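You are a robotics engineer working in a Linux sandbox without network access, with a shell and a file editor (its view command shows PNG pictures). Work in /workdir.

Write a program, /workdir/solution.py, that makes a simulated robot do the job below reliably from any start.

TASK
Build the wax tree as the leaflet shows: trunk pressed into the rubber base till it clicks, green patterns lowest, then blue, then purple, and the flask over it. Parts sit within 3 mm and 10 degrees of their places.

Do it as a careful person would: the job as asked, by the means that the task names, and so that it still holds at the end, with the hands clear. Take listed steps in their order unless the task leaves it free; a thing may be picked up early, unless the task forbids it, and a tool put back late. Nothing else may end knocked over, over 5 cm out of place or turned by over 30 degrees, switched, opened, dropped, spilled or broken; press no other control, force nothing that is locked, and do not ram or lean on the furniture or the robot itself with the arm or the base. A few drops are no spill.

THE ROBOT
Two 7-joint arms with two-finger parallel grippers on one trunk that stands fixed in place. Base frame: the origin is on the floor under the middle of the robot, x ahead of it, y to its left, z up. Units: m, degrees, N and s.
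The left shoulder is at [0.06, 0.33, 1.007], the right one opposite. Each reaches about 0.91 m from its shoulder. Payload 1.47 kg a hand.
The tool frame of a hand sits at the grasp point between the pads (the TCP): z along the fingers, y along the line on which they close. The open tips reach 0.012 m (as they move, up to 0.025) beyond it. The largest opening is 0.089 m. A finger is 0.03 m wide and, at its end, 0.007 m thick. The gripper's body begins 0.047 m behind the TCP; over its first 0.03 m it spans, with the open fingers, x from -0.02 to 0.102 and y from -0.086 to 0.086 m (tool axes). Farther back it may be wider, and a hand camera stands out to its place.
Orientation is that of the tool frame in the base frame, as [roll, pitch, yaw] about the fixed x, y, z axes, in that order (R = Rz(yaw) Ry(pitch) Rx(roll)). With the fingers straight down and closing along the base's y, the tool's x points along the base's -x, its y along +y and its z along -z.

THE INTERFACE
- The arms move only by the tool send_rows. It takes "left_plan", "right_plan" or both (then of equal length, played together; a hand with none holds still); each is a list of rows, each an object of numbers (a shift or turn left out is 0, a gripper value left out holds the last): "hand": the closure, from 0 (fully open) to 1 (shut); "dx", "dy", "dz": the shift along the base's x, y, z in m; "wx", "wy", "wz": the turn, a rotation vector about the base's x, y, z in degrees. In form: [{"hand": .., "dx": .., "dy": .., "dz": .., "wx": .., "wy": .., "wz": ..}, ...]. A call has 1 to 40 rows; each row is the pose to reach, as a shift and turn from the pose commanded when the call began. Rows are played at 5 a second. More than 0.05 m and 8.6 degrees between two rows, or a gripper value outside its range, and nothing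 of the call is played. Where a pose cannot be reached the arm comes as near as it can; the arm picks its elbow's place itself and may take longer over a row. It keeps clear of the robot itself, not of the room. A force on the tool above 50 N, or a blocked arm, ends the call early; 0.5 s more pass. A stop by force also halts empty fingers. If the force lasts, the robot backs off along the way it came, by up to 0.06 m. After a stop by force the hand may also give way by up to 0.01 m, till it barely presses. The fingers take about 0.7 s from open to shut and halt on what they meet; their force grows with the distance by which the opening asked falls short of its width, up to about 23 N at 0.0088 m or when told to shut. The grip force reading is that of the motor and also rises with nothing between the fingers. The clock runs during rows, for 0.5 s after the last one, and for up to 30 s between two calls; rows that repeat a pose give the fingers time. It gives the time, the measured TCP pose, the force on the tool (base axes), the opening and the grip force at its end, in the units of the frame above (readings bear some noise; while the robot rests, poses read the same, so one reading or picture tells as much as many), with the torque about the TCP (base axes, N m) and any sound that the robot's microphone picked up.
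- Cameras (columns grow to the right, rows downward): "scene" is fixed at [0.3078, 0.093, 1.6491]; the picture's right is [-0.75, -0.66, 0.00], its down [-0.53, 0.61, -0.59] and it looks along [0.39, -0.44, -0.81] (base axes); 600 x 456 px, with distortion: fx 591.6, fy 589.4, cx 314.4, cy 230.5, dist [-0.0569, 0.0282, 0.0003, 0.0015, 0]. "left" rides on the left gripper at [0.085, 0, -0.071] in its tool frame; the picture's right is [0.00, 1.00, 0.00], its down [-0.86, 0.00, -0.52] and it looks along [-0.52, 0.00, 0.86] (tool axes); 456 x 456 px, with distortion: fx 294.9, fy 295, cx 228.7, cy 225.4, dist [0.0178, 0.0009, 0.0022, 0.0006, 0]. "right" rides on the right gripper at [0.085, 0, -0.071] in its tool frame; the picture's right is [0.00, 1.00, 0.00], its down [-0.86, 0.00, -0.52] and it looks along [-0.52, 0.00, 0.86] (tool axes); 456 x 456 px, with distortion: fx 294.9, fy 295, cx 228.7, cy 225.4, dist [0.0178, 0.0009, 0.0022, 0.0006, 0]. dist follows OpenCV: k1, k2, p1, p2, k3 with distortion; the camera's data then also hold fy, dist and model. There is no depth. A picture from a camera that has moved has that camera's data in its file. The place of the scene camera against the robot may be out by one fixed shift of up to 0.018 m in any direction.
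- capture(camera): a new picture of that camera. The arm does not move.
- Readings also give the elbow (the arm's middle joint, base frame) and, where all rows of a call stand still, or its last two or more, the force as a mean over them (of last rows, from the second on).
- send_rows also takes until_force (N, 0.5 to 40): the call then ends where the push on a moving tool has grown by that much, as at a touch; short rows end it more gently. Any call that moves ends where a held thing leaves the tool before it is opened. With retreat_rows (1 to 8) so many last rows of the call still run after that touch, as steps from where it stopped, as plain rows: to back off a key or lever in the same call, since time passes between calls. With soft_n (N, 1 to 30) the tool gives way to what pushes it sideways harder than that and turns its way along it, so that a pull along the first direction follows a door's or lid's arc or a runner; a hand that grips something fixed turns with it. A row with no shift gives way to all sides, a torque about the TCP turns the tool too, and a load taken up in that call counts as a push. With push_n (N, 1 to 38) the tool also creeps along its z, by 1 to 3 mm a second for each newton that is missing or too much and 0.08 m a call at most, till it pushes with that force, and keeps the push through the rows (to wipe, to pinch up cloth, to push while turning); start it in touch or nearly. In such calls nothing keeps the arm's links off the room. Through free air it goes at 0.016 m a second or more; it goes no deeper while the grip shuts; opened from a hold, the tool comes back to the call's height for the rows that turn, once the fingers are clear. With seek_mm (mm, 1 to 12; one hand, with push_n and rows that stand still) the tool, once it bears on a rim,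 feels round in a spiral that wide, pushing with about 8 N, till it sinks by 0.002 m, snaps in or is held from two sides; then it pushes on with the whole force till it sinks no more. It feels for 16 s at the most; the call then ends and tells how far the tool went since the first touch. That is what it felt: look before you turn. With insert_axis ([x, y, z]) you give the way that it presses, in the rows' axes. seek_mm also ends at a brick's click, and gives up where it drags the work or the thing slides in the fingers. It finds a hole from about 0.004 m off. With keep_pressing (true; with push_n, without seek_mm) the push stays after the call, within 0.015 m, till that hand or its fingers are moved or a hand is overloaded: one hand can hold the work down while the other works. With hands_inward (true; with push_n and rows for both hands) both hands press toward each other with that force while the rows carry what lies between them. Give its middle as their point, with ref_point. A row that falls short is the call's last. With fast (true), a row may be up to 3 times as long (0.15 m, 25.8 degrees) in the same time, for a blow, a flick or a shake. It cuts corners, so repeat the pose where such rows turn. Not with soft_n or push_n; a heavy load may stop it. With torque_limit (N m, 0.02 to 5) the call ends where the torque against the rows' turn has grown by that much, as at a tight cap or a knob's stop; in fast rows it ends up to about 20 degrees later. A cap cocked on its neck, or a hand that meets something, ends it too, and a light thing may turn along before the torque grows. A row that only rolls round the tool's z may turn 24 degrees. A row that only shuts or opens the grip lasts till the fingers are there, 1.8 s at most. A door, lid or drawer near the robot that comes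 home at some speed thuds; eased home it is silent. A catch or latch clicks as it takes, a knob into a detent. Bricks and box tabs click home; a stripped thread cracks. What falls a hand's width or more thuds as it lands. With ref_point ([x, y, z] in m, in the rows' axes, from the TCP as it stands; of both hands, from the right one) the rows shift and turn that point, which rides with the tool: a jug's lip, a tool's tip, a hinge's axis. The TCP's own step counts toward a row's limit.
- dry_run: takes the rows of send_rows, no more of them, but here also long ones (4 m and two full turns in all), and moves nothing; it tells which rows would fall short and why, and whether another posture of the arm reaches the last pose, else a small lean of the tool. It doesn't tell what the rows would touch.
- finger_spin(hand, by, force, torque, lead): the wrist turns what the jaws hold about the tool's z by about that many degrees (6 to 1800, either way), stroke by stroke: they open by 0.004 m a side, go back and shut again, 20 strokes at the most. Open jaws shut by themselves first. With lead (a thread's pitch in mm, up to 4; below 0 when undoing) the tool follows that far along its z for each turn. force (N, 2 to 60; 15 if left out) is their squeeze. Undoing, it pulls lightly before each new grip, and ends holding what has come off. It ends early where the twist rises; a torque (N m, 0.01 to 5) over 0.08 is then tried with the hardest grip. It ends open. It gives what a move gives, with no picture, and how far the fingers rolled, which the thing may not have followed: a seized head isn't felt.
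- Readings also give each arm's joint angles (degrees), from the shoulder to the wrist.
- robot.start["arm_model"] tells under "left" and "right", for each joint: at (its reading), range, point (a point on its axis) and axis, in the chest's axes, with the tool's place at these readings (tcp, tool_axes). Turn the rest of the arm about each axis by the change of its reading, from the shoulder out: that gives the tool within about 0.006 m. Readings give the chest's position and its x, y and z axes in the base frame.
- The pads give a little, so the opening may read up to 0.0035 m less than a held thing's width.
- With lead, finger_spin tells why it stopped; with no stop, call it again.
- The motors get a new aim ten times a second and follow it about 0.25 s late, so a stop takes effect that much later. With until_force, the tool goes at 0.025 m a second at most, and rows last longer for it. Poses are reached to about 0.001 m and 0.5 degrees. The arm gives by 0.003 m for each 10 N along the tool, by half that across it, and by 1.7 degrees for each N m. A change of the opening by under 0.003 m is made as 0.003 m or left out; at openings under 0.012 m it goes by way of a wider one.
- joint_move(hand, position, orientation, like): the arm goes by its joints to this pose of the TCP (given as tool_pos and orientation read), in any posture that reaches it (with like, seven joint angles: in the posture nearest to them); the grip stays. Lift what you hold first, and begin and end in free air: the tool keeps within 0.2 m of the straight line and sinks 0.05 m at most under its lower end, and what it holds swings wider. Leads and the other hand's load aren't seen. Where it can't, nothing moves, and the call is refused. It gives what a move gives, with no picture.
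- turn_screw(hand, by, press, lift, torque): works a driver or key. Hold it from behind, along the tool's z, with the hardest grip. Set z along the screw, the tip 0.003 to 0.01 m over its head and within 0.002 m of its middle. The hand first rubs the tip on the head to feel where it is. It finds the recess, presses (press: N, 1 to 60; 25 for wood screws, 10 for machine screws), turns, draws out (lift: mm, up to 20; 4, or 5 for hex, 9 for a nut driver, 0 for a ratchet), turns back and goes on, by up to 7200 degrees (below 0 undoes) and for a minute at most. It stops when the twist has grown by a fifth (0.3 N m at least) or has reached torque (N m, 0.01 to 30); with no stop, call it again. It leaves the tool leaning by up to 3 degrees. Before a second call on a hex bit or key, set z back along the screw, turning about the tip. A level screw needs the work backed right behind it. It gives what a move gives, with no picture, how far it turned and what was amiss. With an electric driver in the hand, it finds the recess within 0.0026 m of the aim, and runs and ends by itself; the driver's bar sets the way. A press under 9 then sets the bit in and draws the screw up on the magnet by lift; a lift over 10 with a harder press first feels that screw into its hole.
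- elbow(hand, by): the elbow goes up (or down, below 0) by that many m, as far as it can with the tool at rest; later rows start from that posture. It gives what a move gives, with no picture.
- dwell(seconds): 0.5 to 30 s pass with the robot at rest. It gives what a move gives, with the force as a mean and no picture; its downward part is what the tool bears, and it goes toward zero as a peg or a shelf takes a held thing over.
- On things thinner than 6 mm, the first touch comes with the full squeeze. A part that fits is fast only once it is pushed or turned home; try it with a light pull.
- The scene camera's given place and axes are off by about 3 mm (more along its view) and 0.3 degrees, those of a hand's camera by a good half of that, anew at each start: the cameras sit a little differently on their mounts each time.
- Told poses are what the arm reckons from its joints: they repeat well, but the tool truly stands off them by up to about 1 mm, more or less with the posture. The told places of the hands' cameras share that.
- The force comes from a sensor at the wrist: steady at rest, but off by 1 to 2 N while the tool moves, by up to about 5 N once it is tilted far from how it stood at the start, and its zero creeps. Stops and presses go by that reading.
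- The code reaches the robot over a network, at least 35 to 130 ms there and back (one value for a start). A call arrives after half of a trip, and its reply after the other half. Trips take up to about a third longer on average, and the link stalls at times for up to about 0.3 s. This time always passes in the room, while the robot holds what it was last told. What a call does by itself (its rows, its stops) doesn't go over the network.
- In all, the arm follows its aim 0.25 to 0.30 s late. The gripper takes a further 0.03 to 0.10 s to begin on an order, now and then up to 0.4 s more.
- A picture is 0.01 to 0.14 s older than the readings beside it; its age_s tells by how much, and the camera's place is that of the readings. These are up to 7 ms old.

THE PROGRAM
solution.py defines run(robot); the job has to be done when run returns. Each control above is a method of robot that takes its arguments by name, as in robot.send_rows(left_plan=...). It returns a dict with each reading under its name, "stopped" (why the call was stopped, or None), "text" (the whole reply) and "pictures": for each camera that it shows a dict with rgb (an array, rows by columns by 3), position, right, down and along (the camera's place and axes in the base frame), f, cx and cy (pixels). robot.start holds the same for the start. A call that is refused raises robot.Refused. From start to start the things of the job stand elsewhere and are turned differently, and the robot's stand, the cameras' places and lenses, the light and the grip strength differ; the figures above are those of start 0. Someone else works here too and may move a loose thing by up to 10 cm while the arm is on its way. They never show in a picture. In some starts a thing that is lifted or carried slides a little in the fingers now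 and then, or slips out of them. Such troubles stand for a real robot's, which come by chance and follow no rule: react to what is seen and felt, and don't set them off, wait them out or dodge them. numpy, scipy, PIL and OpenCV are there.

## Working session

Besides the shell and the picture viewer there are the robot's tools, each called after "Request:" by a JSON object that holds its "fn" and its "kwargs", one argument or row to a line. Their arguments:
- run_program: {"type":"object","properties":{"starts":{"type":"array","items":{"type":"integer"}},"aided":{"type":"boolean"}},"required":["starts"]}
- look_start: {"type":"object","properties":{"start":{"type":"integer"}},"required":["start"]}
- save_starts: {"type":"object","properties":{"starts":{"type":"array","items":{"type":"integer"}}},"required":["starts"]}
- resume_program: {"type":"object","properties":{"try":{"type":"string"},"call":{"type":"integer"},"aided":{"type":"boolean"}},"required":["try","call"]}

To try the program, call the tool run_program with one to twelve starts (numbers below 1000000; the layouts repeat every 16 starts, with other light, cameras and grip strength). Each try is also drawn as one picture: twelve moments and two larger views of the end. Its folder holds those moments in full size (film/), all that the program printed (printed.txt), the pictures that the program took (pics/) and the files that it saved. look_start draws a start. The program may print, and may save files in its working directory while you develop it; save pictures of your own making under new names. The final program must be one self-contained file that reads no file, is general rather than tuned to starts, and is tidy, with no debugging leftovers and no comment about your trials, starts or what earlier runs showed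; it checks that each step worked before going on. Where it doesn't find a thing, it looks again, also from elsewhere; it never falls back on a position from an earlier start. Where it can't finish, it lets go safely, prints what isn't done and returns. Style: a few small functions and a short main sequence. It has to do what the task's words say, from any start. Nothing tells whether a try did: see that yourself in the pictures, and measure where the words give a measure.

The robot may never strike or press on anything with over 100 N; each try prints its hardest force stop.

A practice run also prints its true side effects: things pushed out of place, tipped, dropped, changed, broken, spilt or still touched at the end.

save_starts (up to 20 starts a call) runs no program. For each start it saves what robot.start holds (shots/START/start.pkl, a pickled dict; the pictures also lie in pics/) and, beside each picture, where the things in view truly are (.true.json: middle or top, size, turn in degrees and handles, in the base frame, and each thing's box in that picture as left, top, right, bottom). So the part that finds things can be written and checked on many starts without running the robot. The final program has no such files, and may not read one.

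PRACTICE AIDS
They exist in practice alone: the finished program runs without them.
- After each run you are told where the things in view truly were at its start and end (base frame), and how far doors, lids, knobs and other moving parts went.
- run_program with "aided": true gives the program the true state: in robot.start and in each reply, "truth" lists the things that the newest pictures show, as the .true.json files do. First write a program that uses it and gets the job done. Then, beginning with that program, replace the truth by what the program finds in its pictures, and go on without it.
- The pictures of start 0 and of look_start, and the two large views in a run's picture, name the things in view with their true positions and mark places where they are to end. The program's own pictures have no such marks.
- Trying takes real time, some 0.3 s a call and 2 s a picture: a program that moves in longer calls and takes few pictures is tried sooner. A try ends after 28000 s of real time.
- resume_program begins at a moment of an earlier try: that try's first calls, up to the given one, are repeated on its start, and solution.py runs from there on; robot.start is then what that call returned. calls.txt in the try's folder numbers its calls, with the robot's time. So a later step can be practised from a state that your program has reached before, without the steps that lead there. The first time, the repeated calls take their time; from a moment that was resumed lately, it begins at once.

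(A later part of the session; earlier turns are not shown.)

```bash
cd /workdir/dev; ls; wc -l p1.py p2.py; cat p1.py
```

```text
c1.py
c10.py
c11.py
c12.py
c13.py
c14.py
c15.pkl
c15.py
c16.py
c17.py
c18.py
c19.py
c2.py
c20.py
c21.py
c22.py
c23.py
c24.py
c25.py
c26.py
c27.py
c28.py
c29.py
c3.py
c30.py
c31.py
c32.py
c33.py
c4.py
c5.py
c6.py
c7.py
c8.py
c9.py
cam.py
dbg.py
dbg_v1.py
dv.py
e30.py
e31.py
e32.py
e33.py
e34.py
e35.py
e36.py
ed.py
ex_crush.py
ex_reach.py
fit_trunk.py
flask.pkl
held.pkl
k1.py
kin.py
l3.py
l4
layouts.json
lg
lg.sh
lg2.sh
lib0.py
lq
mk.sh
mont.py
p1.py
p1_v1.py
p1_v3.py
p1_v4.py
p1_v5.py
p2.py
p2_v1.py
p2_v2.py
p2_v3.py
p2_v4.py
p2_v5.py
p2_v6.py
rig.py
rig2.py
rig2_v4.py
show.py
t1.py
t2.py
t3.py
t4.py
t5.py
t6.py
t7.py
  300 p1.py
  670 p2.py
  970 total
"""Builds the wax tree with the right hand, guided by that hand's camera.

Poses are 4x4 matrices, lengths are in metres and angles in degrees. A part's own frame has its
origin at its foot and z along its axis; the rubber base shares the frame of the trunk that sits in it.
Poses are measured by fitting the parts' outlines to pictures.
"""
from collections import namedtuple
from contextlib import suppress
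from functools import partial
from itertools import product

import cv2
import numpy as np
from numpy.linalg import inv, norm
from scipy.spatial.transform import Rotation

MM, CELL = 0.001, 0.002
UP = np.array([0.0, 0.0, 1.0])
TABLE, TABLE_EDGE = 0.74, 0.47
GRID = np.dstack(np.broadcast_arrays(*np.mgrid[0.40:1.0:CELL, -0.92:0.20:CELL], TABLE))


# ---------------------------------------------------------------- poses

def shift(x=0.0, y=0.0, z=0.0):
    pose = np.eye(4)
    pose[:3, 3] = x, y, z
    return pose


def turn(x=0.0, y=0.0, z=0.0):
    pose = np.eye(4)
    pose[:3, :3] = Rotation.from_rotvec([x, y, z], degrees=True).as_matrix()
    return pose


def place(pose):
    return pose[:3, 3]


def turn_of(pose):
    return Rotation.from_matrix(pose[:3, :3]).as_rotvec(degrees=True)


def apply(pose, points):
    return np.asarray(points) @ pose[:3, :3].T + pose[:3, 3]


def bearing(vector):
    return np.degrees(np.arctan2(vector[1], vector[0]))


def wrap(angle, period=360, near=0):
    return (angle - near + period / 2) % period - period / 2 + near


def tilt(pose):
    return np.degrees(np.arccos(np.clip(pose[2, 2], -1, 1)))


def upright(pose):
    return shift(*place(pose)) @ turn(z=bearing(pose[:, 0]))


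def at_height(pose, height):
    return shift(z=TABLE + height - pose[2, 3]) @ pose


def tool_at(point, yaw, lean=0):
    """Fingers down with the camera on the side `yaw`, then leaned so that they point that way."""
    return shift(*point) @ turn(z=yaw) @ turn(y=-lean) @ turn(x=180)


# ---------------------------------------------------------------- the parts

# A model is a list of shapes: convex solids seen by their outline, and lines with their dark side to the left.
Shape = namedtuple("Shape", "tone solids lines", defaults=((), ()))


def lathe(*profile, sides=24):
    """The corners of a solid of revolution, from (radius, height) pairs in mm."""
    a = np.arange(sides) * 2 * np.pi / sides
    return np.vstack([np.c_[r * np.cos(a), r * np.sin(a), np.full(sides, z)] for r, z in profile]) * MM


def box(*spans):
    return np.array(list(product(*spans))) * MM


def ring(radius):
    band = lathe((radius - 0.75, -3.9), (radius, -3.15), (radius, 3.15), (radius - 0.75, 3.9), sides=40)
    return apply(shift(z=RING_HEIGHT) @ turn(x=90), band)


def socket(tier, k):
    """The pose, in the trunk's frame, of the pattern that sits in socket k of a tier."""
    return turn(z=90 * k + 45 * (tier != 1)) @ shift(z=0.019 + 0.027 * tier) @ turn(y=45) @ shift(z=0.011)


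def finger_lines():
    """The straight edges of the fully open fingers, in the tool frame."""
    ends = np.array([[(-14.4, 44.5, -22), (-14.4, 44.5, 5)], [(-10, 44.5, 10.8), (10, 44.5, 10.8)],
                     [(14.9, 47, 10.9), (14.9, 50.5, 10.9)], [(15.9, 51.5, 7), (15.9, 51.5, -1)]]) * MM
    mirrored = ends[:, ::-1] * [1, -1, 1]
    return [np.linspace(b, a, 16) for a, b in np.vstack([ends, mirrored])]


def finger_solids(opening):
    y = opening / 2 / MM
    z = 25 - 13 * (y / 44.5) ** 2
    pad = box((-16, 16), (y, y + 8), (z - 45, z))
    link = np.vstack([box((-12, 12), (y, y + 23), (z - 35,)), box((-16, 16), (y / 2, y + 60), (-60,))])
    return [solid * [1, side, 1] for solid in (pad, box((-11, 11), (y, y + 13), (z - 45, z - 5)), link)
            for side in (1, -1)]


TIERS = ("green", "blue", "purple")
RING_HEIGHT, STEM_DEPTH, BLOCK_FLOOR = 0.024, 0.010, 0.006
TRUNK_HEIGHT, PEG_DEPTH, PEG_FLOOR, HOLDER_FLOOR = 0.108, 0.013, 0.012, 0.007
BASE_RIM, BASE_FLOOR, FLASK_HEIGHT = 0.020, 0.008, 0.130

STEM = lathe((1.2, 0), (2, 0.8), (2, 14), sides=12)
BODIES = {"green": [ring(10.22)],
          "blue": [ring(10.38), box((-6.2, 6.2), (-5.05, 5.05), (33.1, 35.9))],
          "purple": [ring(10.36), lathe((3.6, 34), (5.05, 38.6), (4, 39.5))]}
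PLANTED = {colour: [Shape(colour, body)] for colour, body in BODIES.items()}
PATTERN = {colour: [Shape(colour, body + [STEM])] for colour, body in BODIES.items()}
TUBES = [apply(socket(tier, k), lathe((4.2, -7), (4.2, 10))) for tier in range(3) for k in range(4)]
TRUNK = [Shape("red", [lathe((6, 13), (6, 105), (4.5, 108))] + TUBES)]
BASE = [Shape("black", [lathe((58, -12), (58, 8), (51, 8), (17, -4), (9, 13), sides=90)])]
CROWDED_TREE = TRUNK + BASE + [Shape("blue", [apply(socket(1, k) @ turn(y=4), solid) for solid in BODIES["blue"]])
                               for k in range(4)]
PEG_HOLE = [Shape("black", lines=[apply(turn(z=90 * k), np.linspace((3.9, -3, 13), (3.9, 3, 13), 20) * MM)
                                  for k in range(4)])]
STEM_HOLE = [Shape("black", lines=[lathe((2.4, 10))])]
FLASK_RIM = [Shape("steel", lines=[lathe((49, 130), sides=180)])]
FLASK = FLASK_RIM + [Shape("steel", lines=[lathe((49, 0), sides=90)[::-1]])]
FINGERS = [Shape("black", lines=finger_lines())]
HUES = {"red": (4, 19), "green": (142, 48), "blue": (222, 26), "purple": (286, 36)}
CONTRASTS = {"black": 2.0, "steel": 6.0}


# ---------------------------------------------------------------- seeing

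def hull(pixels):
    """The corner indices of the outline of a convex solid, and the outward normals of its sides."""
    corners = cv2.convexHull(pixels.astype(np.float32), returnPoints=False)[:, 0]
    sides = pixels[np.roll(corners, -1)] - pixels[corners]
    return corners, sides[:, ::-1] * [1, -1] / (norm(sides, axis=1, keepdims=True) + 1e-9)


def covered(pixels, solid_pixels):
    corners, normals = hull(solid_pixels)
    return (pixels @ normals.T < (normals * solid_pixels[corners]).sum(1)).all(-1)


def sample(image, pixels):
    return cv2.remap(image, pixels.astype(np.float32), None, cv2.INTER_LINEAR, borderMode=cv2.BORDER_REPLICATE)


def camera_pose(picture):
    pose = shift(*picture["position"])
    pose[:3, :3] = Rotation.from_matrix(np.c_[picture["right"], picture["down"], picture["along"]]).as_matrix()
    return pose


class View:
    """A picture and the pose of its camera."""

    def __init__(self, picture, camera):
        self.camera = camera
        self.focal = np.array([picture["f"], picture.get("fy", picture["f"])])
        self.centre = np.array([picture["cx"], picture["cy"]])
        self.lens = picture.get("dist", np.zeros(5))
        self.rgb = cv2.GaussianBlur(np.asarray(picture["rgb"], np.float32), (0, 0), 0.5)
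        self.tones = {}
        self.clear = np.zeros(self.rgb.shape[:2], np.float32)
        self.clear[4:-16, 4:-4] = 1

    def hide(self, solids, margin=4):
        """Leaves out what lies behind these solids or within some pixels of them."""
        for pixels in map(self.project, solids):
            corners = pixels[hull(pixels)[0]].round().astype(np.int32)
            cv2.fillConvexPoly(self.clear, corners, 0)
            cv2.polylines(self.clear, [corners], True, 0, 2 * margin + 1)
        return self

    def project(self, points):
        q = (points - place(self.camera)) @ self.camera[:3, :3]
        depth = np.maximum(q[..., 2], 0.01)
        x, y = np.clip(q[..., 0] / depth, -3, 3), np.clip(q[..., 1] / depth, -3, 3)
        k1, k2, p1, p2, k3 = self.lens
        r = np.minimum(x * x + y * y, 2)
        scale = 1 + r * (k1 + r * (k2 + r * k3)) + 2 * (p1 * y + p2 * x)
        return np.stack([x * scale + p2 * r, y * scale + p1 * r], -1) * self.focal + self.centre

    def tone(self, name):
        """An image that is about 1 higher on things of this tone than beside them."""
        if name not in self.tones:
            if name in HUES:
                hue, saturation, value = cv2.split(cv2.cvtColor(self.rgb, cv2.COLOR_RGB2HSV))
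                middle, width = HUES[name]
                fit = np.minimum((width - abs(wrap(hue - middle))) / 5, (saturation * value - 5) / 8)
                self.tones[name] = np.clip(np.minimum(fit, (saturation - 0.15) / 0.12), 0, 1)
            else:
                self.tones[name] = -CONTRASTS[name] * np.log(self.rgb.mean(2) + 12)
        return self.tones[name]

    def plan(self, image, height):
        """An image laid onto the grid at a height over the table; what can't be seen is NaN."""
        pixels = self.project(GRID + UP * height)
        plan = sample(image, pixels)
        plan[sample(self.clear, pixels) < 0.5] = np.nan
        return plan

    def spots(self, tone, height, inner, outer):
        """Places where a tone fills the inner radius (mm) and not the outer one, the clearest first."""
        level, votes = self.plan(self.tone(tone), height), 0
        for way in lathe((1 / CELL, 0), sides=32)[:, :2]:
            within, beyond = (np.roll(level, (way * radius).round().astype(int), (0, 1)) for radius in (inner, outer))
            votes += np.nan_to_num(np.clip(within - beyond, 0, 1)) / 32
        votes = cv2.GaussianBlur(votes, (0, 0), 1)
        peaks = (votes == cv2.dilate(votes, np.ones((19, 19)))) & (votes > 0.15)
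        return GRID[peaks][np.argsort(-votes[peaks])]

    def outline(self, shape, pose):
        """Points on the visible outline of a shape, in its own frame, and their outward normals in the picture."""
        points, normals = [], []
        solids = [self.project(apply(pose, solid)) for solid in shape.solids]
        for solid, pixels in zip(shape.solids, solids):
            corners, sides = hull(pixels)
            loop = np.append(corners, corners[0])
            way = np.r_[0, np.cumsum(norm(np.diff(pixels[loop], axis=0), axis=1))]
            stations = np.linspace(0, way[-1], min(int(way[-1] / 1.5), 200), endpoint=False)
            points.append(np.stack([np.interp(stations, way, axis) for axis in solid[loop].T], 1))
            normals.append(sides[np.searchsorted(way, stations, "right") - 1])
        for line in shape.lines:
            along = np.gradient(self.project(apply(pose, line)), axis=0)
            points.append(line)
            normals.append(along[:, ::-1] * [-1, 1] / (norm(along, axis=1, keepdims=True) + 1e-9))
        points, normals = np.vstack(points), np.vstack(normals)
        if not len(points):
            return points, normals
        probes = self.project(apply(pose, points))[:, None] + normals[:, None] * np.array([[0.2], [3.0], [5.0]])
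        free = sample(self.clear, probes).min(1) > 0.5
        for pixels in solids:
            free &= ~covered(probes[:, :2], pixels).any(1)
        return points[free], normals[free]

    def edges(self, shape, pose, reach):
        """Outline points, their normals, the edges found within `reach` pixels of them, and how sure those are."""
        points, normals = self.outline(shape, pose)
        pixels = self.project(apply(pose, points))
        if not len(points):
            return points, normals, pixels, np.zeros(0)
        steps = np.arange(-reach - 2, reach + 2.1, 0.5)
        lines = pixels[:, None] + normals[:, None] * steps[:, None]
        tone, rgb = sample(self.tone(shape.tone), lines), sample(self.rgb, lines)
        drop = np.clip(tone[:, :-8] - tone[:, 8:], 0, 1)
        slope = norm(rgb[:, 2:-6] - rgb[:, 6:-2], axis=2)
        best = np.argmax(drop * np.sqrt(slope) / (1 + 0.5 * (steps[4:-4] / reach) ** 2), axis=1)
        pixels = pixels + normals * steps[best + 4, None]
        across = sample(self.rgb, pixels[:, None] + normals[:, None] * np.arange(-1.75, 2, 0.5)[:, None])
        contrast = across[:, 0] - across[:, -1]
        inside = ((across - across[:, -1:]) * contrast[:, None]).sum(2) / ((contrast ** 2).sum(1)[:, None] + 1)
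        pixels = pixels + normals * (np.clip(inside, 0, 1).sum(1) / 2 - 2)[:, None]
        return points, normals, pixels, np.clip(2 * drop[np.arange(len(best)), best] - 0.5, 0, 1)


def fit(views, model, guess, slack, reaches=(14, 10, 6, 3, 2), pivot=0.0):
    """Fits a model's pose to pictures; gives the pose and the share of the outline that lies on edges.

    slack is how far the guess may be off, along and about its own axes (mm, degrees), at the height `pivot`.
    """
    def posed(x):
        move = x * slack
        return guess @ shift(*(move[:3] * MM + UP * pivot)) @ turn(*move[3:]) @ shift(z=-pivot)

    def misses(x):
        pose = posed(x)
        return np.concatenate([((view.project(apply(pose, points)) - pixels) * normals).sum(1)
                               for view, points, normals, pixels, _ in found])

    x = np.zeros(6)
    for reach in reaches:
        found = [(view, *view.edges(shape, posed(x), reach)) for view in views for shape in model]
        sure = np.concatenate([edges[-1] for edges in found])
        if sure.sum() < 8:
            return guess, 0.0
        miss, start = misses(x), x
        jacobian = np.stack([(misses(x + step) - miss) * 1e5 for step in np.eye(6) / 1e5], 1)
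        for _ in range(4):
            weight = sure / (1 + ((miss + jacobian @ (x - start)) * 3 / reach) ** 2) * (3 / reach) ** 2
            lever = jacobian.T * weight
            x = np.linalg.solve(lever @ jacobian + np.eye(6), lever @ (jacobian @ start - miss))
    return posed(x), float(np.mean(sure * (abs(misses(x)) < 1)))


def best_fit(views, model, guesses, slack, **options):
    return max((fit(views, model, guess, slack, **options) for guess in guesses), key=lambda result: result[1])
```

```bash
cd /workdir/dev; sed -n 1,420p p2.py
```

```text
# ---------------------------------------------------------------- the arm

SHOULDER = np.array([0.06, -0.33, 1.007])
CLEARANCE, SURVEY_HEIGHT = 0.185, 0.38
SHUT, WIDE = 0.002, 0.0895
# Boxes round a finger, its link and the hand's body: spans along the tool's axes, y counted from the pad.
HAND = np.array([[(-15, 15), (0, 12), (-20, 24)], [(-14, 14), (0, 35), (-50, -10)],
                 [(-22, 112), (-45, 60), (-300, -42)], [(-42, 0), (-45, 35), (-300, -75)]]) * MM


class Setback(Exception):
    """A step did not work out."""


def rows_for(way, spin, step):
    count = int(np.clip(np.ceil(max(norm(way) / step, norm(spin) / 8)), 1, 38))
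    return [dict(zip(("dx", "dy", "dz", "wx", "wy", "wz"), (np.r_[way, spin] * min(i / count, 1)).tolist()))
            for i in range(1, count + 2)]


def stretch(point):
    return norm((point - SHOULDER)[..., :2], axis=-1)


def swivel(direction, point):
    """The angle between a direction and the one in which the arm reaches out to a point."""
    return wrap(bearing(direction) - bearing(point - SHOULDER))


def spare_reach(tool):
    """By how much the arm could stretch beyond a pose of the tool."""
    wrist = apply(tool, UP * -0.247) - SHOULDER
    return 0.643 - np.hypot(wrist @ tool[:3, 2], norm(np.cross(wrist, tool[:3, 2])) - 0.076)


def drawn_in(tool):
    """A pose on the hand's way, brought toward the shoulder if the arm would be stretched too far."""
    inward = (SHOULDER - place(tool)) * [1, 1, 0]
    poses = [shift(*inward * share) @ tool for share in np.arange(0, 0.2, 0.005)]
    return max(poses, key=lambda pose: min(spare_reach(pose), 0.015))


def spare_room(tool, opening, obstacles):
    """How far the hand stays from the nearest of some points."""
    points = apply(inv(tool), obstacles)[:, None]
    points[..., 1] = abs(points[..., 1]) - opening / 2
    return np.maximum(HAND[..., 0] - points, points - HAND[..., 1]).max(2).min()


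def alike(pose, other):
    return norm(place(pose) - place(other)) < 0.008 and norm(turn_of(pose @ inv(other))) < 18


class Arm:
    """The right arm and its camera; `aim` is the pose last commanded and `tool` the one last measured."""

    def __init__(self, robot):
        self.robot = robot
        self.note(robot.start)
        self.aim = self.tool
        self.mount = inv(self.tool) @ camera_pose(robot.start["pictures"]["right"])
        self.taken_at, self.misses = None, []

    def note(self, reply):
        self.tool = shift(*reply["right_tool_pos"])
        self.tool[:3, :3] = Rotation.from_euler("xyz", reply["right_orientation"], degrees=True).as_matrix()
        self.opening, self.force = reply["right_gripper_width"], np.array(reply["right_force"])
        self.holding = self.opening > SHUT and reply["right_grasp_force"] > 0.3
        self.squeeze, self.heard = reply["right_grasp_force"], reply.get("heard") or ""
        return reply["stopped"] or ""

    def look(self, masked=True):
        """Takes a picture, as a rule with the fingers left out of it."""
        view = View(self.robot.capture(camera="right")["pictures"]["right"], self.tool @ self.mount)
        return view.hide([apply(self.tool, solid) for solid in finger_solids(self.opening) if masked], 0)

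    def grip(self, opening):
        if abs(opening - self.opening) > 0.002:
            self.note(self.robot.send_rows(right_plan=[{"hand": max(1 - opening / WIDE, 0)}] * 3))

    def pinch(self):
        """Closes a little farther each time while a ring may lie across the fingers, as a firm grip would crush it."""
        for opening in np.arange(self.opening - 0.004, 0.015, -0.0002):
            self.grip(opening + 0.005)
            self.grip(opening)
            if self.squeeze > 1.4:
                return
        self.grip(0)

    def move(self, goal, step=0.04, **stop):
        """Goes straight to a pose; tells whether it was halted by a touch."""
        start, way, spin, held = self.aim, place(goal - self.aim), turn_of(goal @ inv(self.aim)), self.holding
        halted = self.note(self.robot.send_rows(right_plan=rows_for(way, spin, step), **stop))
        fell_short = norm(place(self.tool) - place(goal)) > 0.002 + norm(self.force) * 0.0004
        self.aim = self.tool if halted or fell_short else goal
        if held and not self.holding and self.taken_at is not None:
            raise Setback("a part slipped out of the fingers")
        if "blocked" in halted or halted and not stop:
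            raise Setback("the arm was stopped on its way")
        if halted and norm(spin) < 1:
            self.aim = shift(*way * ((place(self.tool) - place(start)) @ way / (way @ way))) @ start
        return bool(halted)

    def swing(self, goal):
        """Goes to a pose, never turning the wrist through its stop."""
        start, angle = self.aim, bearing(goal[:, 0]) - bearing(self.aim[:, 0])
        if abs(angle) > 150:
            self.move(drawn_in(shift(*place(start + goal) / 2) @ turn(z=angle / 2) @ shift(*-place(start)) @ start))
        self.move(goal)

    def rise(self, height=CLEARANCE):
        if self.aim[2, 3] < TABLE + height - 0.002:
            self.move(drawn_in(at_height(self.aim, height)))

    def fly(self, goal, height=CLEARANCE):
        """Goes to a pose, or to over it if it lies under the height at which nothing stands."""
        self.rise(height)
        self.swing(drawn_in(at_height(goal, max(goal[2, 3] - TABLE, height))))

    def lower(self, goal):
        halted = self.aim[2, 3] > goal[2, 3] + 0.002 and self.move(goal, until_force=6)
        if halted or self.tool[2, 3] > goal[2, 3] + 0.006:
            raise Setback("the hand can't get down")

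    def peer(self, spot, height=CLEARANCE):
        """Looks straight down on a spot."""
        self.fly(tool_at((spot[0] - 0.03, spot[1], TABLE + height), 0, 25), min(height, CLEARANCE))
        self.grip(WIDE)
        return self.look()

    def unwind(self, goal, height=SURVEY_HEIGHT):
        """Goes to a height over a pose by the joints, into a relaxed posture."""
        self.rise(SURVEY_HEIGHT - 0.12)
        goal = drawn_in(at_height(goal, height))
        angles = Rotation.from_matrix(goal[:3, :3]).as_euler("xyz", degrees=True)
        halted = self.note(self.robot.joint_move(hand="right", position=place(goal).tolist(),
                                                 orientation=angles.tolist(), like=[0, 0, 0, 100, 0, 45, 0]))
        self.aim = self.tool if halted else goal

    def survey(self, x, y):
        """Looks down on the table from high up."""
        self.unwind(tool_at((x, y, 0), 0, 35))
        self.grip(WIDE)
        return self.look()

    def choose(self, choices, hands_for, obstacles):
        """The first choice whose hand (pose, opening) has reach and room and hasn't missed; later hands count less."""
        def spare(tool, opening):
            twist = (150 - 100 * max(tool[2, 0], 0) - abs(swivel(tool[:, 0], place(tool)))) * MM
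            least = min(spare_reach(shift(z=0.03) @ tool), twist, spare_room(tool, opening, obstacles), 0.003)
            return least - 0.005 * sum(alike(tool, miss) for miss in self.misses)

        merits = [sum(spare(*hand) / 20 ** i for i, hand in enumerate(hands_for(choice))) for choice in choices]
        if max(merits) < -0.012:
            raise Setback("the hand has no room")
        return choices[np.argmax(merits)]


# ---------------------------------------------------------------- finding

# How a thing is looked for: the tone that shows it from afar, at what height on it and between which radii,
# on which side of the table first, and how far from the shoulder at most, which leaves out the leaflet's drawings.
Mark = namedtuple("Mark", "tone height inner outer side reach")
FALLS = ([turn(z=yaw) @ turn(y=90) @ turn(z=roll) for yaw in range(0, 360, 30) for roll in (0, 90)]
         + [turn(z=yaw) @ turn(y=180) for yaw in range(0, 180, 45)])


class Part:
    """A thing of the job: its model, the height of its foot over the table as it stands, and its pose if known."""

    def __init__(self, name, model, foot, mark, slack, hidden=()):
        self.name, self.model, self.foot, self.mark, self.slack, self.hidden = name, model, foot, mark, slack, hidden
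        self.pose = self.in_hand = None
        self.views, self.good_score = [], 0.65

    def sightings(self, arm):
        """Pictures from high up, then from lower down, each with a spot on which the part may be."""
        tone, height, inner, outer, side, reach = self.mark
        lanes = sorted((0, -0.2, -0.4, -0.6), key=lambda y: abs(y - side))
        looks = [partial(arm.survey, x, y) for x in (0.62, 0.54) for y in lanes if y < 0]
        for look in looks + [partial(arm.peer, spot) for spot in product((0.56, 0.7), lanes)]:
            view = look().hide(self.hidden)
            spots = view.spots(tone, self.foot + height, inner, outer)
            for spot in np.roll(spots[(stretch(spots) < reach) & (spots[:, 0] > TABLE_EDGE)][:5], -len(arm.misses), 0):
                yield view, spot

    def standing(self, view, spot):
        guesses = [shift(*spot + UP * self.foot) @ turn(z=yaw) for yaw in range(0, 180, 22)]
        return best_fit([view], self.model, guesses, [8, 8, 0, 0, 0, 30], reaches=(6, 4, 2, 2))

    def find(self, arm):
        """Finds the part standing upright."""
        for view, spot in self.sightings(arm):
            pose, score = self.standing(view, spot)
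            if score > self.good_score:
                self.pose = pose
                return
        raise Setback(f"no standing {self.name} can be found")

    def examine(self, arm):
        """Finds the part however it stands or lies, from close pictures on several sides."""
        for view, spot in self.sightings(arm):
            top, guesses = arm.peer(spot, 0.16).hide(self.hidden), [self.standing(view, spot)[0]]
            cells = np.vstack([spot, GRID[top.plan(top.tone(self.mark.tone), 0.02) > 0.5]])
            for _ in range(4):
                spot = cells[norm(cells - spot, axis=1) < 0.6 * self.mark.height].mean(0)
            views = [top] + [arm.peer(spot[:2] + aside, 0.16).hide(self.hidden)
                             for aside in ((-0.02, 0.13), (-0.13, 0), (-0.02, -0.13))]
            guesses += [shift(*spot + UP * 0.02) @ fall @ shift(z=-self.mark.height) for fall in FALLS]
            for _ in range(2):
                pose, score = best_fit(views, self.model, guesses, [8, 8, 8, 15, 15, 15], pivot=self.mark.height)
                guesses = [pose @ shift(z=share * self.mark.height) @ turn(z=roll)
                           for share in (0, 0.45, -0.45) for roll in range(0, 180, 45)]
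            if score > 0.5:
                self.pose, self.views = pose, views
                return
        raise Setback(f"no {self.name} can be found")

    def track(self, view):
        """Follows the part in a new picture."""
        guess = upright(self.pose) if tilt(self.pose) < 5 else self.pose
        self.pose, score = fit(self.views + [view], self.model, guess, self.slack, pivot=self.mark.height)
        if score < 0.65 * self.good_score:
            self.pose = None
            raise Setback(f"the {self.name} is no longer where it was")


def table_top(view):
    """The middle of the widest patch of bare table within easy reach, and low points on all that stands there."""
    colours = np.log(view.plan(view.rgb, 0.016) + 5)
    colours -= np.nanmedian(colours, (0, 1))
    oddness = norm(colours - 0.8 * colours.mean(2, keepdims=True), axis=2)
    room = cv2.distanceTransform((oddness < 0.16).astype(np.uint8), cv2.DIST_L2, 5) * (stretch(GRID) < 0.6)
    return GRID[room == room.max()][0], GRID[::2, ::2][oddness[::2, ::2] > 0.16] + UP * 0.009


def standing_patterns(view):
    """Points on the patterns that a picture shows in their block."""
    height = BLOCK_FLOOR + RING_HEIGHT
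    cells = GRID[sum(view.plan(view.tone(colour), height) for colour in TIERS) > 0.8]
    return [cells + UP * (height + rise) for rise in (-0.006, 0.012)]


def solids_of(model, pose):
    return [apply(pose, solid) for shape in model for solid in shape.solids]


def crown(tree, tier, empty):
    """The solids of the trunk and of the patterns on it while some sockets of a tier are empty."""
    filled = [socket(level, k) for level in range(tier + 1) for k in range(4) if level < tier or k not in empty]
    return sum((solids_of(PATTERN[TIERS[tier]], tree.pose @ seat) for seat in filled), solids_of(TRUNK, tree.pose))


def surroundings(tree, part, *more):
    return np.vstack([*solids_of(BASE, tree.pose), *part.hidden, *more])


# ---------------------------------------------------------------- handling

# How a held part goes into its seat: the heights from which it is aimed, at which it enters and under which it is in,
# the force that counts as a touch, the spread of further tries, how far it may lie off in the hand, and the height
# at which it is held.
Joint = namedtuple("Joint", "standoff depth home force spread slack pivot")
PEG = Joint(0.035, PEG_DEPTH, 0.006, 4, 1.3, [2, 2, 3, 3, 3, 4], TRUNK_HEIGHT - 0.006)
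SOCKET = Joint(0.030, STEM_DEPTH, 0.003, 1.8, 0.5, [5, 0.7, 5, 1.5, 5, 1], RING_HEIGHT)
BLOCK = Joint(0.030, STEM_DEPTH, 0.0062, 2.2, 1.3, [0.7, 0.7, 0.7, 1, 1, 2], RING_HEIGHT)
SKIRT = Joint(0.130, BASE_RIM - BASE_FLOOR, 0.006, 4, 1.3, [3, 3, 2, 2, 2, 0], FLASK_HEIGHT)
NUDGES = np.vstack([np.zeros((2, 2)), lathe((1, 0), (2, 0), sides=6)[:, :2]])
# How far a stem's tip sinks past the middle of a socket's mouth till it touches, and the allowance for the wrist's
# bending under the flask.
MOUTH_PLAY, FLASK_SAG = 0.0018, (-0.0006, 0.0005)
# Ways to take a fallen part: the hand's turn from where its foot points, its lean, and its offset along the pads.
APPROACHES = [(yaw, lean, offset * MM) for yaw in sorted(range(0, 360, 15), key=lambda yaw: abs(wrap(yaw, 180)))
              for lean, offset in ((0, 0), (0, 9), (0, -9), (25, 9), (-25, -9), (50, 9))]


def take(arm, part, grip_for, opening, back=UP * 0.03, lift=1.0, gently=False):
    """Grips a part, coming from `back` of the grip, and lifts it by a share of that way."""
    arm.misses.append(grip_for(part.pose))
    arm.fly(shift(*back) @ grip_for(part.pose))
    arm.grip(opening)
    arm.lower(shift(*back) @ grip_for(part.pose))
    part.track(arm.look())
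    goal = grip_for(part.pose)
    arm.swing(shift(*back * 0.8) @ goal)
    at_rest = arm.force
    if arm.move(goal, 0.002, until_force=4) or arm.force[2] > at_rest[2] + 0.8:
        arm.move(at_height(arm.aim, arm.tool[2, 3] - TABLE + MM))
    arrived = norm(place(arm.tool) - place(goal)) < 0.007
    if arrived and gently:
        arm.pinch()
    elif arrived:
        arm.grip(0)
    if not (arrived and arm.holding):
        arm.move(shift(*back) @ goal, 0.01)
        raise Setback(f"the fingers didn't get the {part.name}")
    arm.misses.pop()
    part.in_hand, arm.taken_at = inv(arm.tool) @ part.pose, arm.aim
    arm.move(shift(*back * lift) @ arm.aim, 0.004)


def let_go(arm, way=UP):
    arm.grip(arm.opening + 0.008)
    arm.taken_at = None
    arm.move(shift(*way * 0.035) @ arm.aim, 0.007)


def push(arm, goal, force, within):
    """Pushes toward a pose, harder where the held part catches; tells whether it came to bear within some way of it."""
    for share in (1, 1.4, 2):
        touched = arm.move(goal, 0.0005, until_force=force * share)
        if not touched or norm(place(arm.tool - goal)) < within:
            return touched
    return False


def set_down(arm, goal):
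    arm.fly(goal, goal[2, 3] - TABLE + 0.14)
    if not arm.move(shift(z=0.016) @ goal, until_force=6):
        push(arm, shift(z=-0.003) @ goal, 3, 0.008)
    let_go(arm)


def line_of_sight(arm, in_hand):
    """The direction, in the tool's frame, in which the camera sees the foot of a held part."""
    return place(in_hand - arm.mount) / norm(place(in_hand - arm.mount))


def aim(arm, part, joint, host):
    """Follows the held part and its host in a new picture."""
    view = arm.look(masked=joint is not BLOCK)
    pose, score = fit([view], part.model, arm.tool @ part.in_hand, joint.slack, (20, 14, 10, 6, 3, 2), joint.pivot)
    seen = inv(arm.tool) @ pose
    if joint is SOCKET:
        sight = line_of_sight(arm, seen)
        seen = shift(*sight * (place(part.in_hand - seen) @ sight)) @ seen
    if score > (0.5 if joint is BLOCK else 0.3):
        part.in_hand = seen
    elif joint is not BLOCK:
        raise Setback(f"the {part.name} sits badly in the fingers")
    host.track(view)


def feel_tip(arm, pattern, touch):
    """Brings a pattern along the line of sight to a pose in which its tip touches; gives its felt pose in the hand."""
    tool, sight = touch @ inv(pattern.in_hand), line_of_sight(arm, pattern.in_hand)
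    if not arm.move(tool @ shift(*sight * -0.010), 0.004, until_force=2.5):
        arm.move(tool @ shift(*sight * 0.013), 0.0005, until_force=1.5)
    return shift(*sight * (place(inv(arm.tool) @ tool) @ sight)) @ pattern.in_hand


def check_tip(arm, pattern, tree, seat):
    """Tells by a touch in the socket's mouth whether the pattern's tip is as far from the camera as reckoned.

    If it has slid, it is measured anew on the trunk's top, where the fingers can't touch first.
    """
    def has_room(in_hand):
        return spare_room(tree.pose @ seat @ inv(in_hand), arm.opening + 0.003, np.vstack(pattern.hidden)) > -MM

    start = arm.aim
    felt = feel_tip(arm, pattern, shift(z=-MOUTH_PLAY) @ tree.pose @ seat @ shift(z=STEM_DEPTH))
    if norm(place(felt - pattern.in_hand)) < 0.003 and has_room(felt):
        pattern.in_hand = felt
        return True
    arm.move(start, 0.008)
    arm.rise()
    pattern.in_hand = feel_tip(arm, pattern, tree.pose @ shift(*UP * (TRUNK_HEIGHT + MM) - place(seat)) @ seat)
    if not has_room(pattern.in_hand):
        raise Setback(f"the {pattern.name} slid so far that the fingers would foul the tree")
    arm.fly(start)
    return False


def insert(arm, part, joint, host, seat=np.eye(4)):
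    """Brings the held part over its seat, a pose in the host's frame, and pushes it in along its axis."""
    def tool_for(height, nudge=(0, 0)):
        return host.pose @ seat @ shift(*nudge, height) @ inv(part.in_hand)

    arm.fly(tool_for(joint.standoff), 0.14 + norm(place(part.in_hand)))
    if joint is not BLOCK:
        host.track(arm.look())
    for nudge in NUDGES * joint.spread:
        arm.lower(tool_for(joint.standoff))
        aim(arm, part, joint, host)
        if joint is not SOCKET:
            arm.move(tool_for(joint.standoff - 0.005, nudge))
        elif not check_tip(arm, part, host, seat):
            continue
        blocked = arm.move(tool_for(joint.depth + 0.004, nudge), 0.005, until_force=joint.force + 1)
        at_rest = arm.force
        if not blocked and push(arm, tool_for(-0.005, nudge), joint.force, joint.home + 0.005):
            # Giving way to the force that is left keeps the host from rocking back when the fingers open.
            arm.move(shift(*np.clip(arm.force - at_rest, -1.5, 1.5) * 0.7 * MM) @ arm.aim, 0.0003)
            return
        arm.move(tool_for(joint.standoff, nudge), 0.008)
    raise Setback(f"the {part.name} won't go in")


def low_grip(model, height, approach, pose):
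    """The hand's pose and opening for a grip on a fallen part at a height along its axis."""
    yaw, lean, offset = approach
    foot = bearing(-pose[:, 2]) if tilt(pose) < 150 else wrap(bearing(pose[:, 0]), 180, 180)
    middle, points = apply(pose, UP * height), np.vstack(solids_of(model, pose))
    tool = tool_at(middle, foot + yaw, lean) @ shift(offset, 0, -0.021)
    across = apply(inv(tool), points[norm(points - middle, axis=1) < 0.025])[:, 1]
    too_low = max(points[:, 2].min() - apply(tool, box((-15, 15), (0,), (25,)))[:, 2].min(), 0)
    return shift(z=too_low) @ tool @ shift(y=(across.min() + across.max()) / 2), np.ptp(across) + 0.007


def lay_out(arm, part, spot, next_hand, obstacles):
    """Lays the held part flat on a spot of the table, turned so that there is room for the next grip."""
    def hands_for(yaw):
        tools = [shift(*spot) @ turn(z=yaw + off) @ tool_at((*-middle[:2], 0.024), 0, lean) for off in (0, -20, 20)]
        return [(tools[0], arm.opening + 0.008)] + [next_hand(tool @ part.in_hand) for tool in tools[1:]]

    laid = {lean: tool_at(UP, 0, lean) @ part.in_hand for lean in range(-26, 63, 2)}
    lean = min(laid, key=lambda lean: abs(tilt(laid[lean]) - 84) - 30 * abs(laid[lean][2, 1]))
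    middle = apply(laid[lean], UP * part.mark.height)
```

```bash
cd /workdir/dev; sed -n 420,680p p2.py
```

```text
    middle = apply(laid[lean], UP * part.mark.height)
    set_down(arm, hands_for(arm.choose(sorted(range(-150, 151, 15), key=abs), hands_for, obstacles))[0][0])


def stand_up(arm, tree, part, joint, host, seats, best, others_first=()):
    """Stands a fallen part in one of the host's seats if the `best` approach allows it, else lays it out for that."""
    def placing(seat):
        return seat @ shift(z=0.005) @ inv(part.in_hand)

    body, hand_for = solids_of(part.model, part.pose), partial(low_grip, part.model, joint.pivot)
    overview = arm.survey(0.54, -0.3).hide([*part.hidden, *body])
    spot, clutter = table_top(overview)
    obstacles = surroundings(tree, part, clutter, *standing_patterns(overview))
    nearby = surroundings(tree, part, clutter, *body, *standing_patterns(part.views.pop(0).hide(body)))
    approach = arm.choose([*others_first, best, *APPROACHES], lambda approach: [hand_for(approach, part.pose)], nearby)
    opening = hand_for(approach, part.pose)[1]
    take(arm, part, lambda pose: hand_for(approach, pose)[0], opening, UP * 0.05, gently=joint is BLOCK)
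    seats = [seat for seat in seats if abs(placing(seat)[2, 1]) < 0.17 and tilt(placing(seat)) > 104]
    if approach != best or not seats:
        return lay_out(arm, part, spot, partial(hand_for, best), obstacles)
    seats.sort(key=lambda seat: abs(swivel(placing(seat)[:, 0], place(seat))))
    host.pose = arm.choose(seats, lambda seat: [(placing(seat), arm.opening + 0.008)], obstacles)
    arm.unwind(tool_at(place(host.pose), 0, 35))
    with suppress(arm.robot.Refused):
        arm.unwind(placing(host.pose), 0.2 + norm(place(part.in_hand)))
    insert(arm, part, joint, host)
    let_go(arm)


# ---------------------------------------------------------------- the job

# Each step does one piece of work and tells whether its goal is reached; `wary` is set once something went wrong.

def calibrate(arm, tree, wary):
    """Corrects the camera's mount by where the open fingers show in its picture."""
    view = arm.survey(0.74, -0.45 if wary else -0.3)
    view.clear[:] = 1
    fingers, score = fit([view], FINGERS, arm.tool, [2, 2, 2, 0, 0, 0], (16, 10, 6, 3, 2))
    if score < 0.7:
        raise Setback("the fingers can't be made out")
    arm.mount = inv(fingers) @ arm.tool @ arm.mount
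    return True


def top_grip(pose, period=90, yaw=0):
    return tool_at(apply(pose, UP * (TRUNK_HEIGHT + 0.012)), wrap(bearing(pose[:, 0]), period, yaw))


def peg_seats(arm, tree):
    """The four ways in which the trunk fits the base's square hole; none if the hole is covered."""
    close = tool_at(place(tree.pose) + UP * 0.088, 0)
    arm.fly(close)
    arm.lower(close)
    view = arm.look()
    tree.track(view)
    guesses = [tree.pose @ turn(z=yaw) for yaw in (0, 30, 60)]
    pose, score = best_fit([view], PEG_HOLE, guesses, [0.5, 0.5, 0, 0, 0, 90], reaches=(3, 3, 2, 2, 2))
    return [pose @ turn(z=90 * k) for k in range(4) if score > 0.7]


def press_home(arm):
    for _ in range(25):
        if "snap" in arm.heard or arm.force[2] > 40:
            break
        arm.move(shift(z=-0.0015) @ arm.aim)
    clicked = "snap" in arm.heard
    arm.move(at_height(arm.aim, arm.tool[2, 3] - TABLE))
    let_go(arm)
    if not clicked:
        raise Setback("the trunk didn't click")


def set_trunk(arm, tree, wary):
    trunk = Part("trunk", TRUNK, HOLDER_FLOOR, Mark("red", 0.058, 4, 28, -0.6, 0.79), [5, 5, 2, 2, 2, 8])
    tree.find(arm)
    (trunk.examine if wary else trunk.find)(arm)
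    entered = tilt(trunk.pose) < 20 and norm(place(trunk.pose) - place(tree.pose)) < 0.012
    seats = [] if entered else peg_seats(arm, tree)
    base = Part("base", BASE + PEG_HOLE, PEG_FLOOR, tree.mark, [5, 5, 3, 0, 0, 1])
    if tilt(trunk.pose) > 20:
        return stand_up(arm, tree, trunk, PEG, base, seats, (0, 62, 0.005))
    if not entered and not seats:
        raise Setback("the base's hole can't be made out")
    take(arm, trunk, top_grip, 0.035, lift=not entered)
    if not entered:
        base.pose = max(seats, key=lambda seat: seat[:3, 0] @ trunk.pose[:3, 0])
        insert(arm, trunk, PEG, base)
    pose = at_height(upright(arm.tool @ trunk.in_hand), PEG_FLOOR)
    press_home(arm)
    tree.pose, tree.model, tree.slack = pose, TRUNK + BASE, [4, 4, 0, 0.4, 0.4, 6]
    return True


def empty_sockets(arm, tree, tier):
    if tier == 2:
        tree.model, tree.good_score = CROWDED_TREE, 0.52
    if tree.pose is None:
        tree.find(arm)
    view = arm.peer(place(tree.pose))
    tree.track(view)
    rings = np.array([apply(tree.pose @ socket(tier, k), lathe((7, 24), (3, 31))) for k in range(4)])
    return list(np.flatnonzero(sample(view.tone(TIERS[tier]), view.project(rings)).mean(1) < 0.2))


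def turn_tree(arm, tree, angle, k=0, period=90):
    """Turns the tree by its trunk, gripped across the top tier's socket k, and keeps it within easy reach."""
    take(arm, tree, lambda pose: top_grip(pose @ turn(z=45 + 90 * k), period, -angle / 2), 0.025, lift=0.13)
    spot = SHOULDER + (place(arm.aim) - SHOULDER) * min(1, 0.655 / stretch(place(arm.aim)))
    arm.swing(tool_at((*spot[:2], arm.aim[2, 3]), bearing(arm.aim[:, 0]) + angle))
    arm.move(shift(z=-0.008) @ arm.aim, MM, until_force=3)
    tree.pose = at_height(upright(arm.tool @ tree.in_hand), PEG_FLOOR)
    let_go(arm)


def present_socket(arm, tree, tier, empty):
    """Chooses an empty socket, and turns the tree if the hand can't get at it.

    Top-tier patterns crowd the trunk's grip, so the last turn comes after the first of them and serves the rest.
    """
    yaws = {k: swivel(-(tree.pose @ socket(tier, k))[:, 2], place(tree.pose)) for k in empty}
    first = min(empty, key=lambda k: ((k - 1) % 4 in empty, abs(wrap(yaws[k] + 70))))
    if tier < 2:
        handy = [k for k in empty if -85 < yaws[k] < 30]
        if handy:
            return handy[0]
        turn_tree(arm, tree, wrap(-68 - yaws[first]))
    elif len(empty) == 4:
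        return max((k for k in empty if abs(yaws[k]) < 91), key=lambda k: abs(yaws[k]))
    elif len(empty) == 3 and abs(yaws[first] + 90) > 6:
        turn_tree(arm, tree, wrap(-90 - yaws[first]), first - 1, 180)
    return first


def take_pattern(arm, tree, pattern):
    """Takes a standing pattern by its faces, which turns it square to the fingers."""
    def grip_for(pose, side, lean):
        yaw = wrap(bearing(pose[:, 0]), 180, side)
        return tool_at(apply(pose, UP * RING_HEIGHT), yaw, lean) @ shift(-0.003, 0, -0.021)

    pattern.pose, pattern.views = upright(pattern.pose), []
    if abs(pattern.pose[2, 3] - TABLE - BLOCK_FLOOR) < 0.0035:
        pattern.pose = at_height(pattern.pose, BLOCK_FLOOR)
    pattern.model, pattern.slack = PLANTED[pattern.mark.tone], [5, 5, 0, 1, 1, 10]
    side = wrap(bearing(pattern.pose[:, 0]), 180, 70)
    grips = list(product((side, wrap(side + 180)), (-10, 0, -20)))
    side, lean = arm.choose(grips, lambda grip: [(grip_for(pattern.pose, *grip), 0.06)], surroundings(tree, pattern))
    take(arm, pattern, lambda pose: grip_for(pose, side, lean), 0.025)
    middle = apply(pattern.in_hand, UP * RING_HEIGHT) * [1, 0, 1]
    pattern.in_hand = shift(*middle) @ turn(y=180 - lean) @ shift(z=-RING_HEIGHT)
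    pattern.model, pattern.pose = PATTERN[pattern.mark.tone], arm.taken_at @ pattern.in_hand


def replant(arm, tree, pattern, hole, emptied):
    """Stands a fallen pattern in one of the block's holes that were emptied and still show as empty."""
    seats = []
    if emptied:
        view = arm.peer(emptied[-1], 0.16).hide(solids_of(pattern.model, pattern.pose), 0)
        for spot in view.spots("black", BLOCK_FLOOR + STEM_DEPTH, 0, 5) + UP * BLOCK_FLOOR:
            pose, score = fit([view], STEM_HOLE, shift(*spot), hole.slack, (4, 3, 2))
            if score > 0.85 and norm(emptied - spot, axis=1).min() < 0.03:
                seats += [pose @ turn(z=yaw) for yaw in range(0, 360, 10)]
    # A pattern that rests on its head is first taken from the side, so that it can be laid flat.
    from_side = [(yaw, 50, 0.009) for yaw in (90, 270) if tilt(pattern.pose) > 100]
    stand_up(arm, tree, pattern, BLOCK, hole, seats, (180, -19, -0.003), from_side)


def add_pattern(tier, emptied, arm, tree, wary):
    empty, colour = empty_sockets(arm, tree, tier), TIERS[tier]
    if not empty:
        return True
    seat = socket(tier, present_socket(arm, tree, tier, empty))
    pattern = Part(f"{colour} pattern", (PATTERN if wary else PLANTED)[colour], BLOCK_FLOOR,
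                   Mark(colour, RING_HEIGHT, 2, 17, -0.2, 0.79), [2, 2, 2, 5, 5, 5], crown(tree, tier, empty))
    hole = Part("hole", STEM_HOLE, BLOCK_FLOOR, pattern.mark, [3, 3, 0, 0, 0, 0])
    (pattern.examine if wary else pattern.find)(arm)
    if tilt(pattern.pose) > 25:
        return replant(arm, tree, pattern, hole, emptied)
    take_pattern(arm, tree, pattern)
    hole.pose = at_height(upright(pattern.pose), BLOCK_FLOOR)
    emptied.append(place(hole.pose))
    try:
        insert(arm, pattern, SOCKET, tree, seat)
    except Setback:
        if arm.holding:
            arm.taken_at = pattern.pose @ inv(pattern.in_hand)
            insert(arm, pattern, BLOCK, hole)
            let_go(arm)
        raise
    let_go(arm, -arm.aim[:3, 2])


def rim_grip(pose):
    return pose @ tool_at((0, 0.049, FLASK_HEIGHT - 0.017), 0, 40) @ shift(z=-0.014)


def set_flask(arm, tree, wary):
    if tree.pose is None:
        tree.find(arm)
    tree.slack = [3, 3, 0, 0, 0, 0]
    flask = Part("flask", FLASK_RIM, 0, Mark("steel", FLASK_HEIGHT, 45, 54, -0.6, 0.95), [5, 5, 2, 0, 0, 0],
                 solids_of(BASE, tree.pose))
    flask.find(arm)
    flask.pose = shift(*place(flask.pose)) @ turn(z=bearing(place(flask.pose) - SHOULDER) - 10)
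    take(arm, flask, rim_grip, 0.04, UP * 0.06, 0.4)
    flask.model = FLASK
    # The inner finger comes down between two patterns of the top tier.
    yaw = bearing(tree.pose[:, 0])
    seat = turn(z=wrap(yaw, 90, -35) - yaw) @ shift(*FLASK_SAG, BASE_FLOOR - PEG_FLOOR)
    insert(arm, flask, SKIRT, tree, seat)
    let_go(arm)
    pose, score = fit([arm.peer(place(tree.pose), 0.22)], FLASK_RIM, tree.pose @ seat, [5, 5, 5, 0, 0, 0])
    if score < 0.7 or norm(place(pose) - place(tree.pose @ seat)) > 0.005:
        raise Setback("the flask doesn't sit in the base")
    return True


def persist(step, arm, tree):
    """Repeats a step till its goal is reached; after a setback, what the hand holds goes back where it came from."""
    setbacks = 0
    for _ in range(50):
        try:
            if step(arm, tree, setbacks > 0):
                return True
        except (Setback, arm.robot.Refused) as setback:
            print(f"Setback: {setback}")
            with suppress(Setback):
                if arm.taken_at is not None and arm.opening > SHUT:
                    set_down(arm, arm.taken_at)
            with suppress(Setback):
                arm.taken_at = None
                arm.rise()
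            setbacks += 1
            if setbacks == 20:
                break
    return False


def run(robot):
    aside = np.subtract((0.36, 0.36, 1.1), robot.start["left_tool_pos"])
    robot.send_rows(left_plan=rows_for(aside, np.zeros(3), 0.04))
    arm, emptied = Arm(robot), []
    tree = Part("base", BASE, PEG_FLOOR, Mark("black", 0.008, 53, 63, -0.4, 0.85), [4, 4, 2, 0.4, 0.4, 6])
    steps = [("calibrating the camera", calibrate), ("pressing in the trunk", set_trunk),
             *[(f"setting the {colour} patterns", partial(add_pattern, tier, emptied))
               for tier, colour in enumerate(TIERS)],
             ("putting the flask over the tree", set_flask)]
    for done, (_, step) in enumerate(steps):
        if not persist(step, arm, tree):
            print("Not done:", ", ".join(name for name, _ in steps[done:]))
            return
    print("The wax tree is built.")
```

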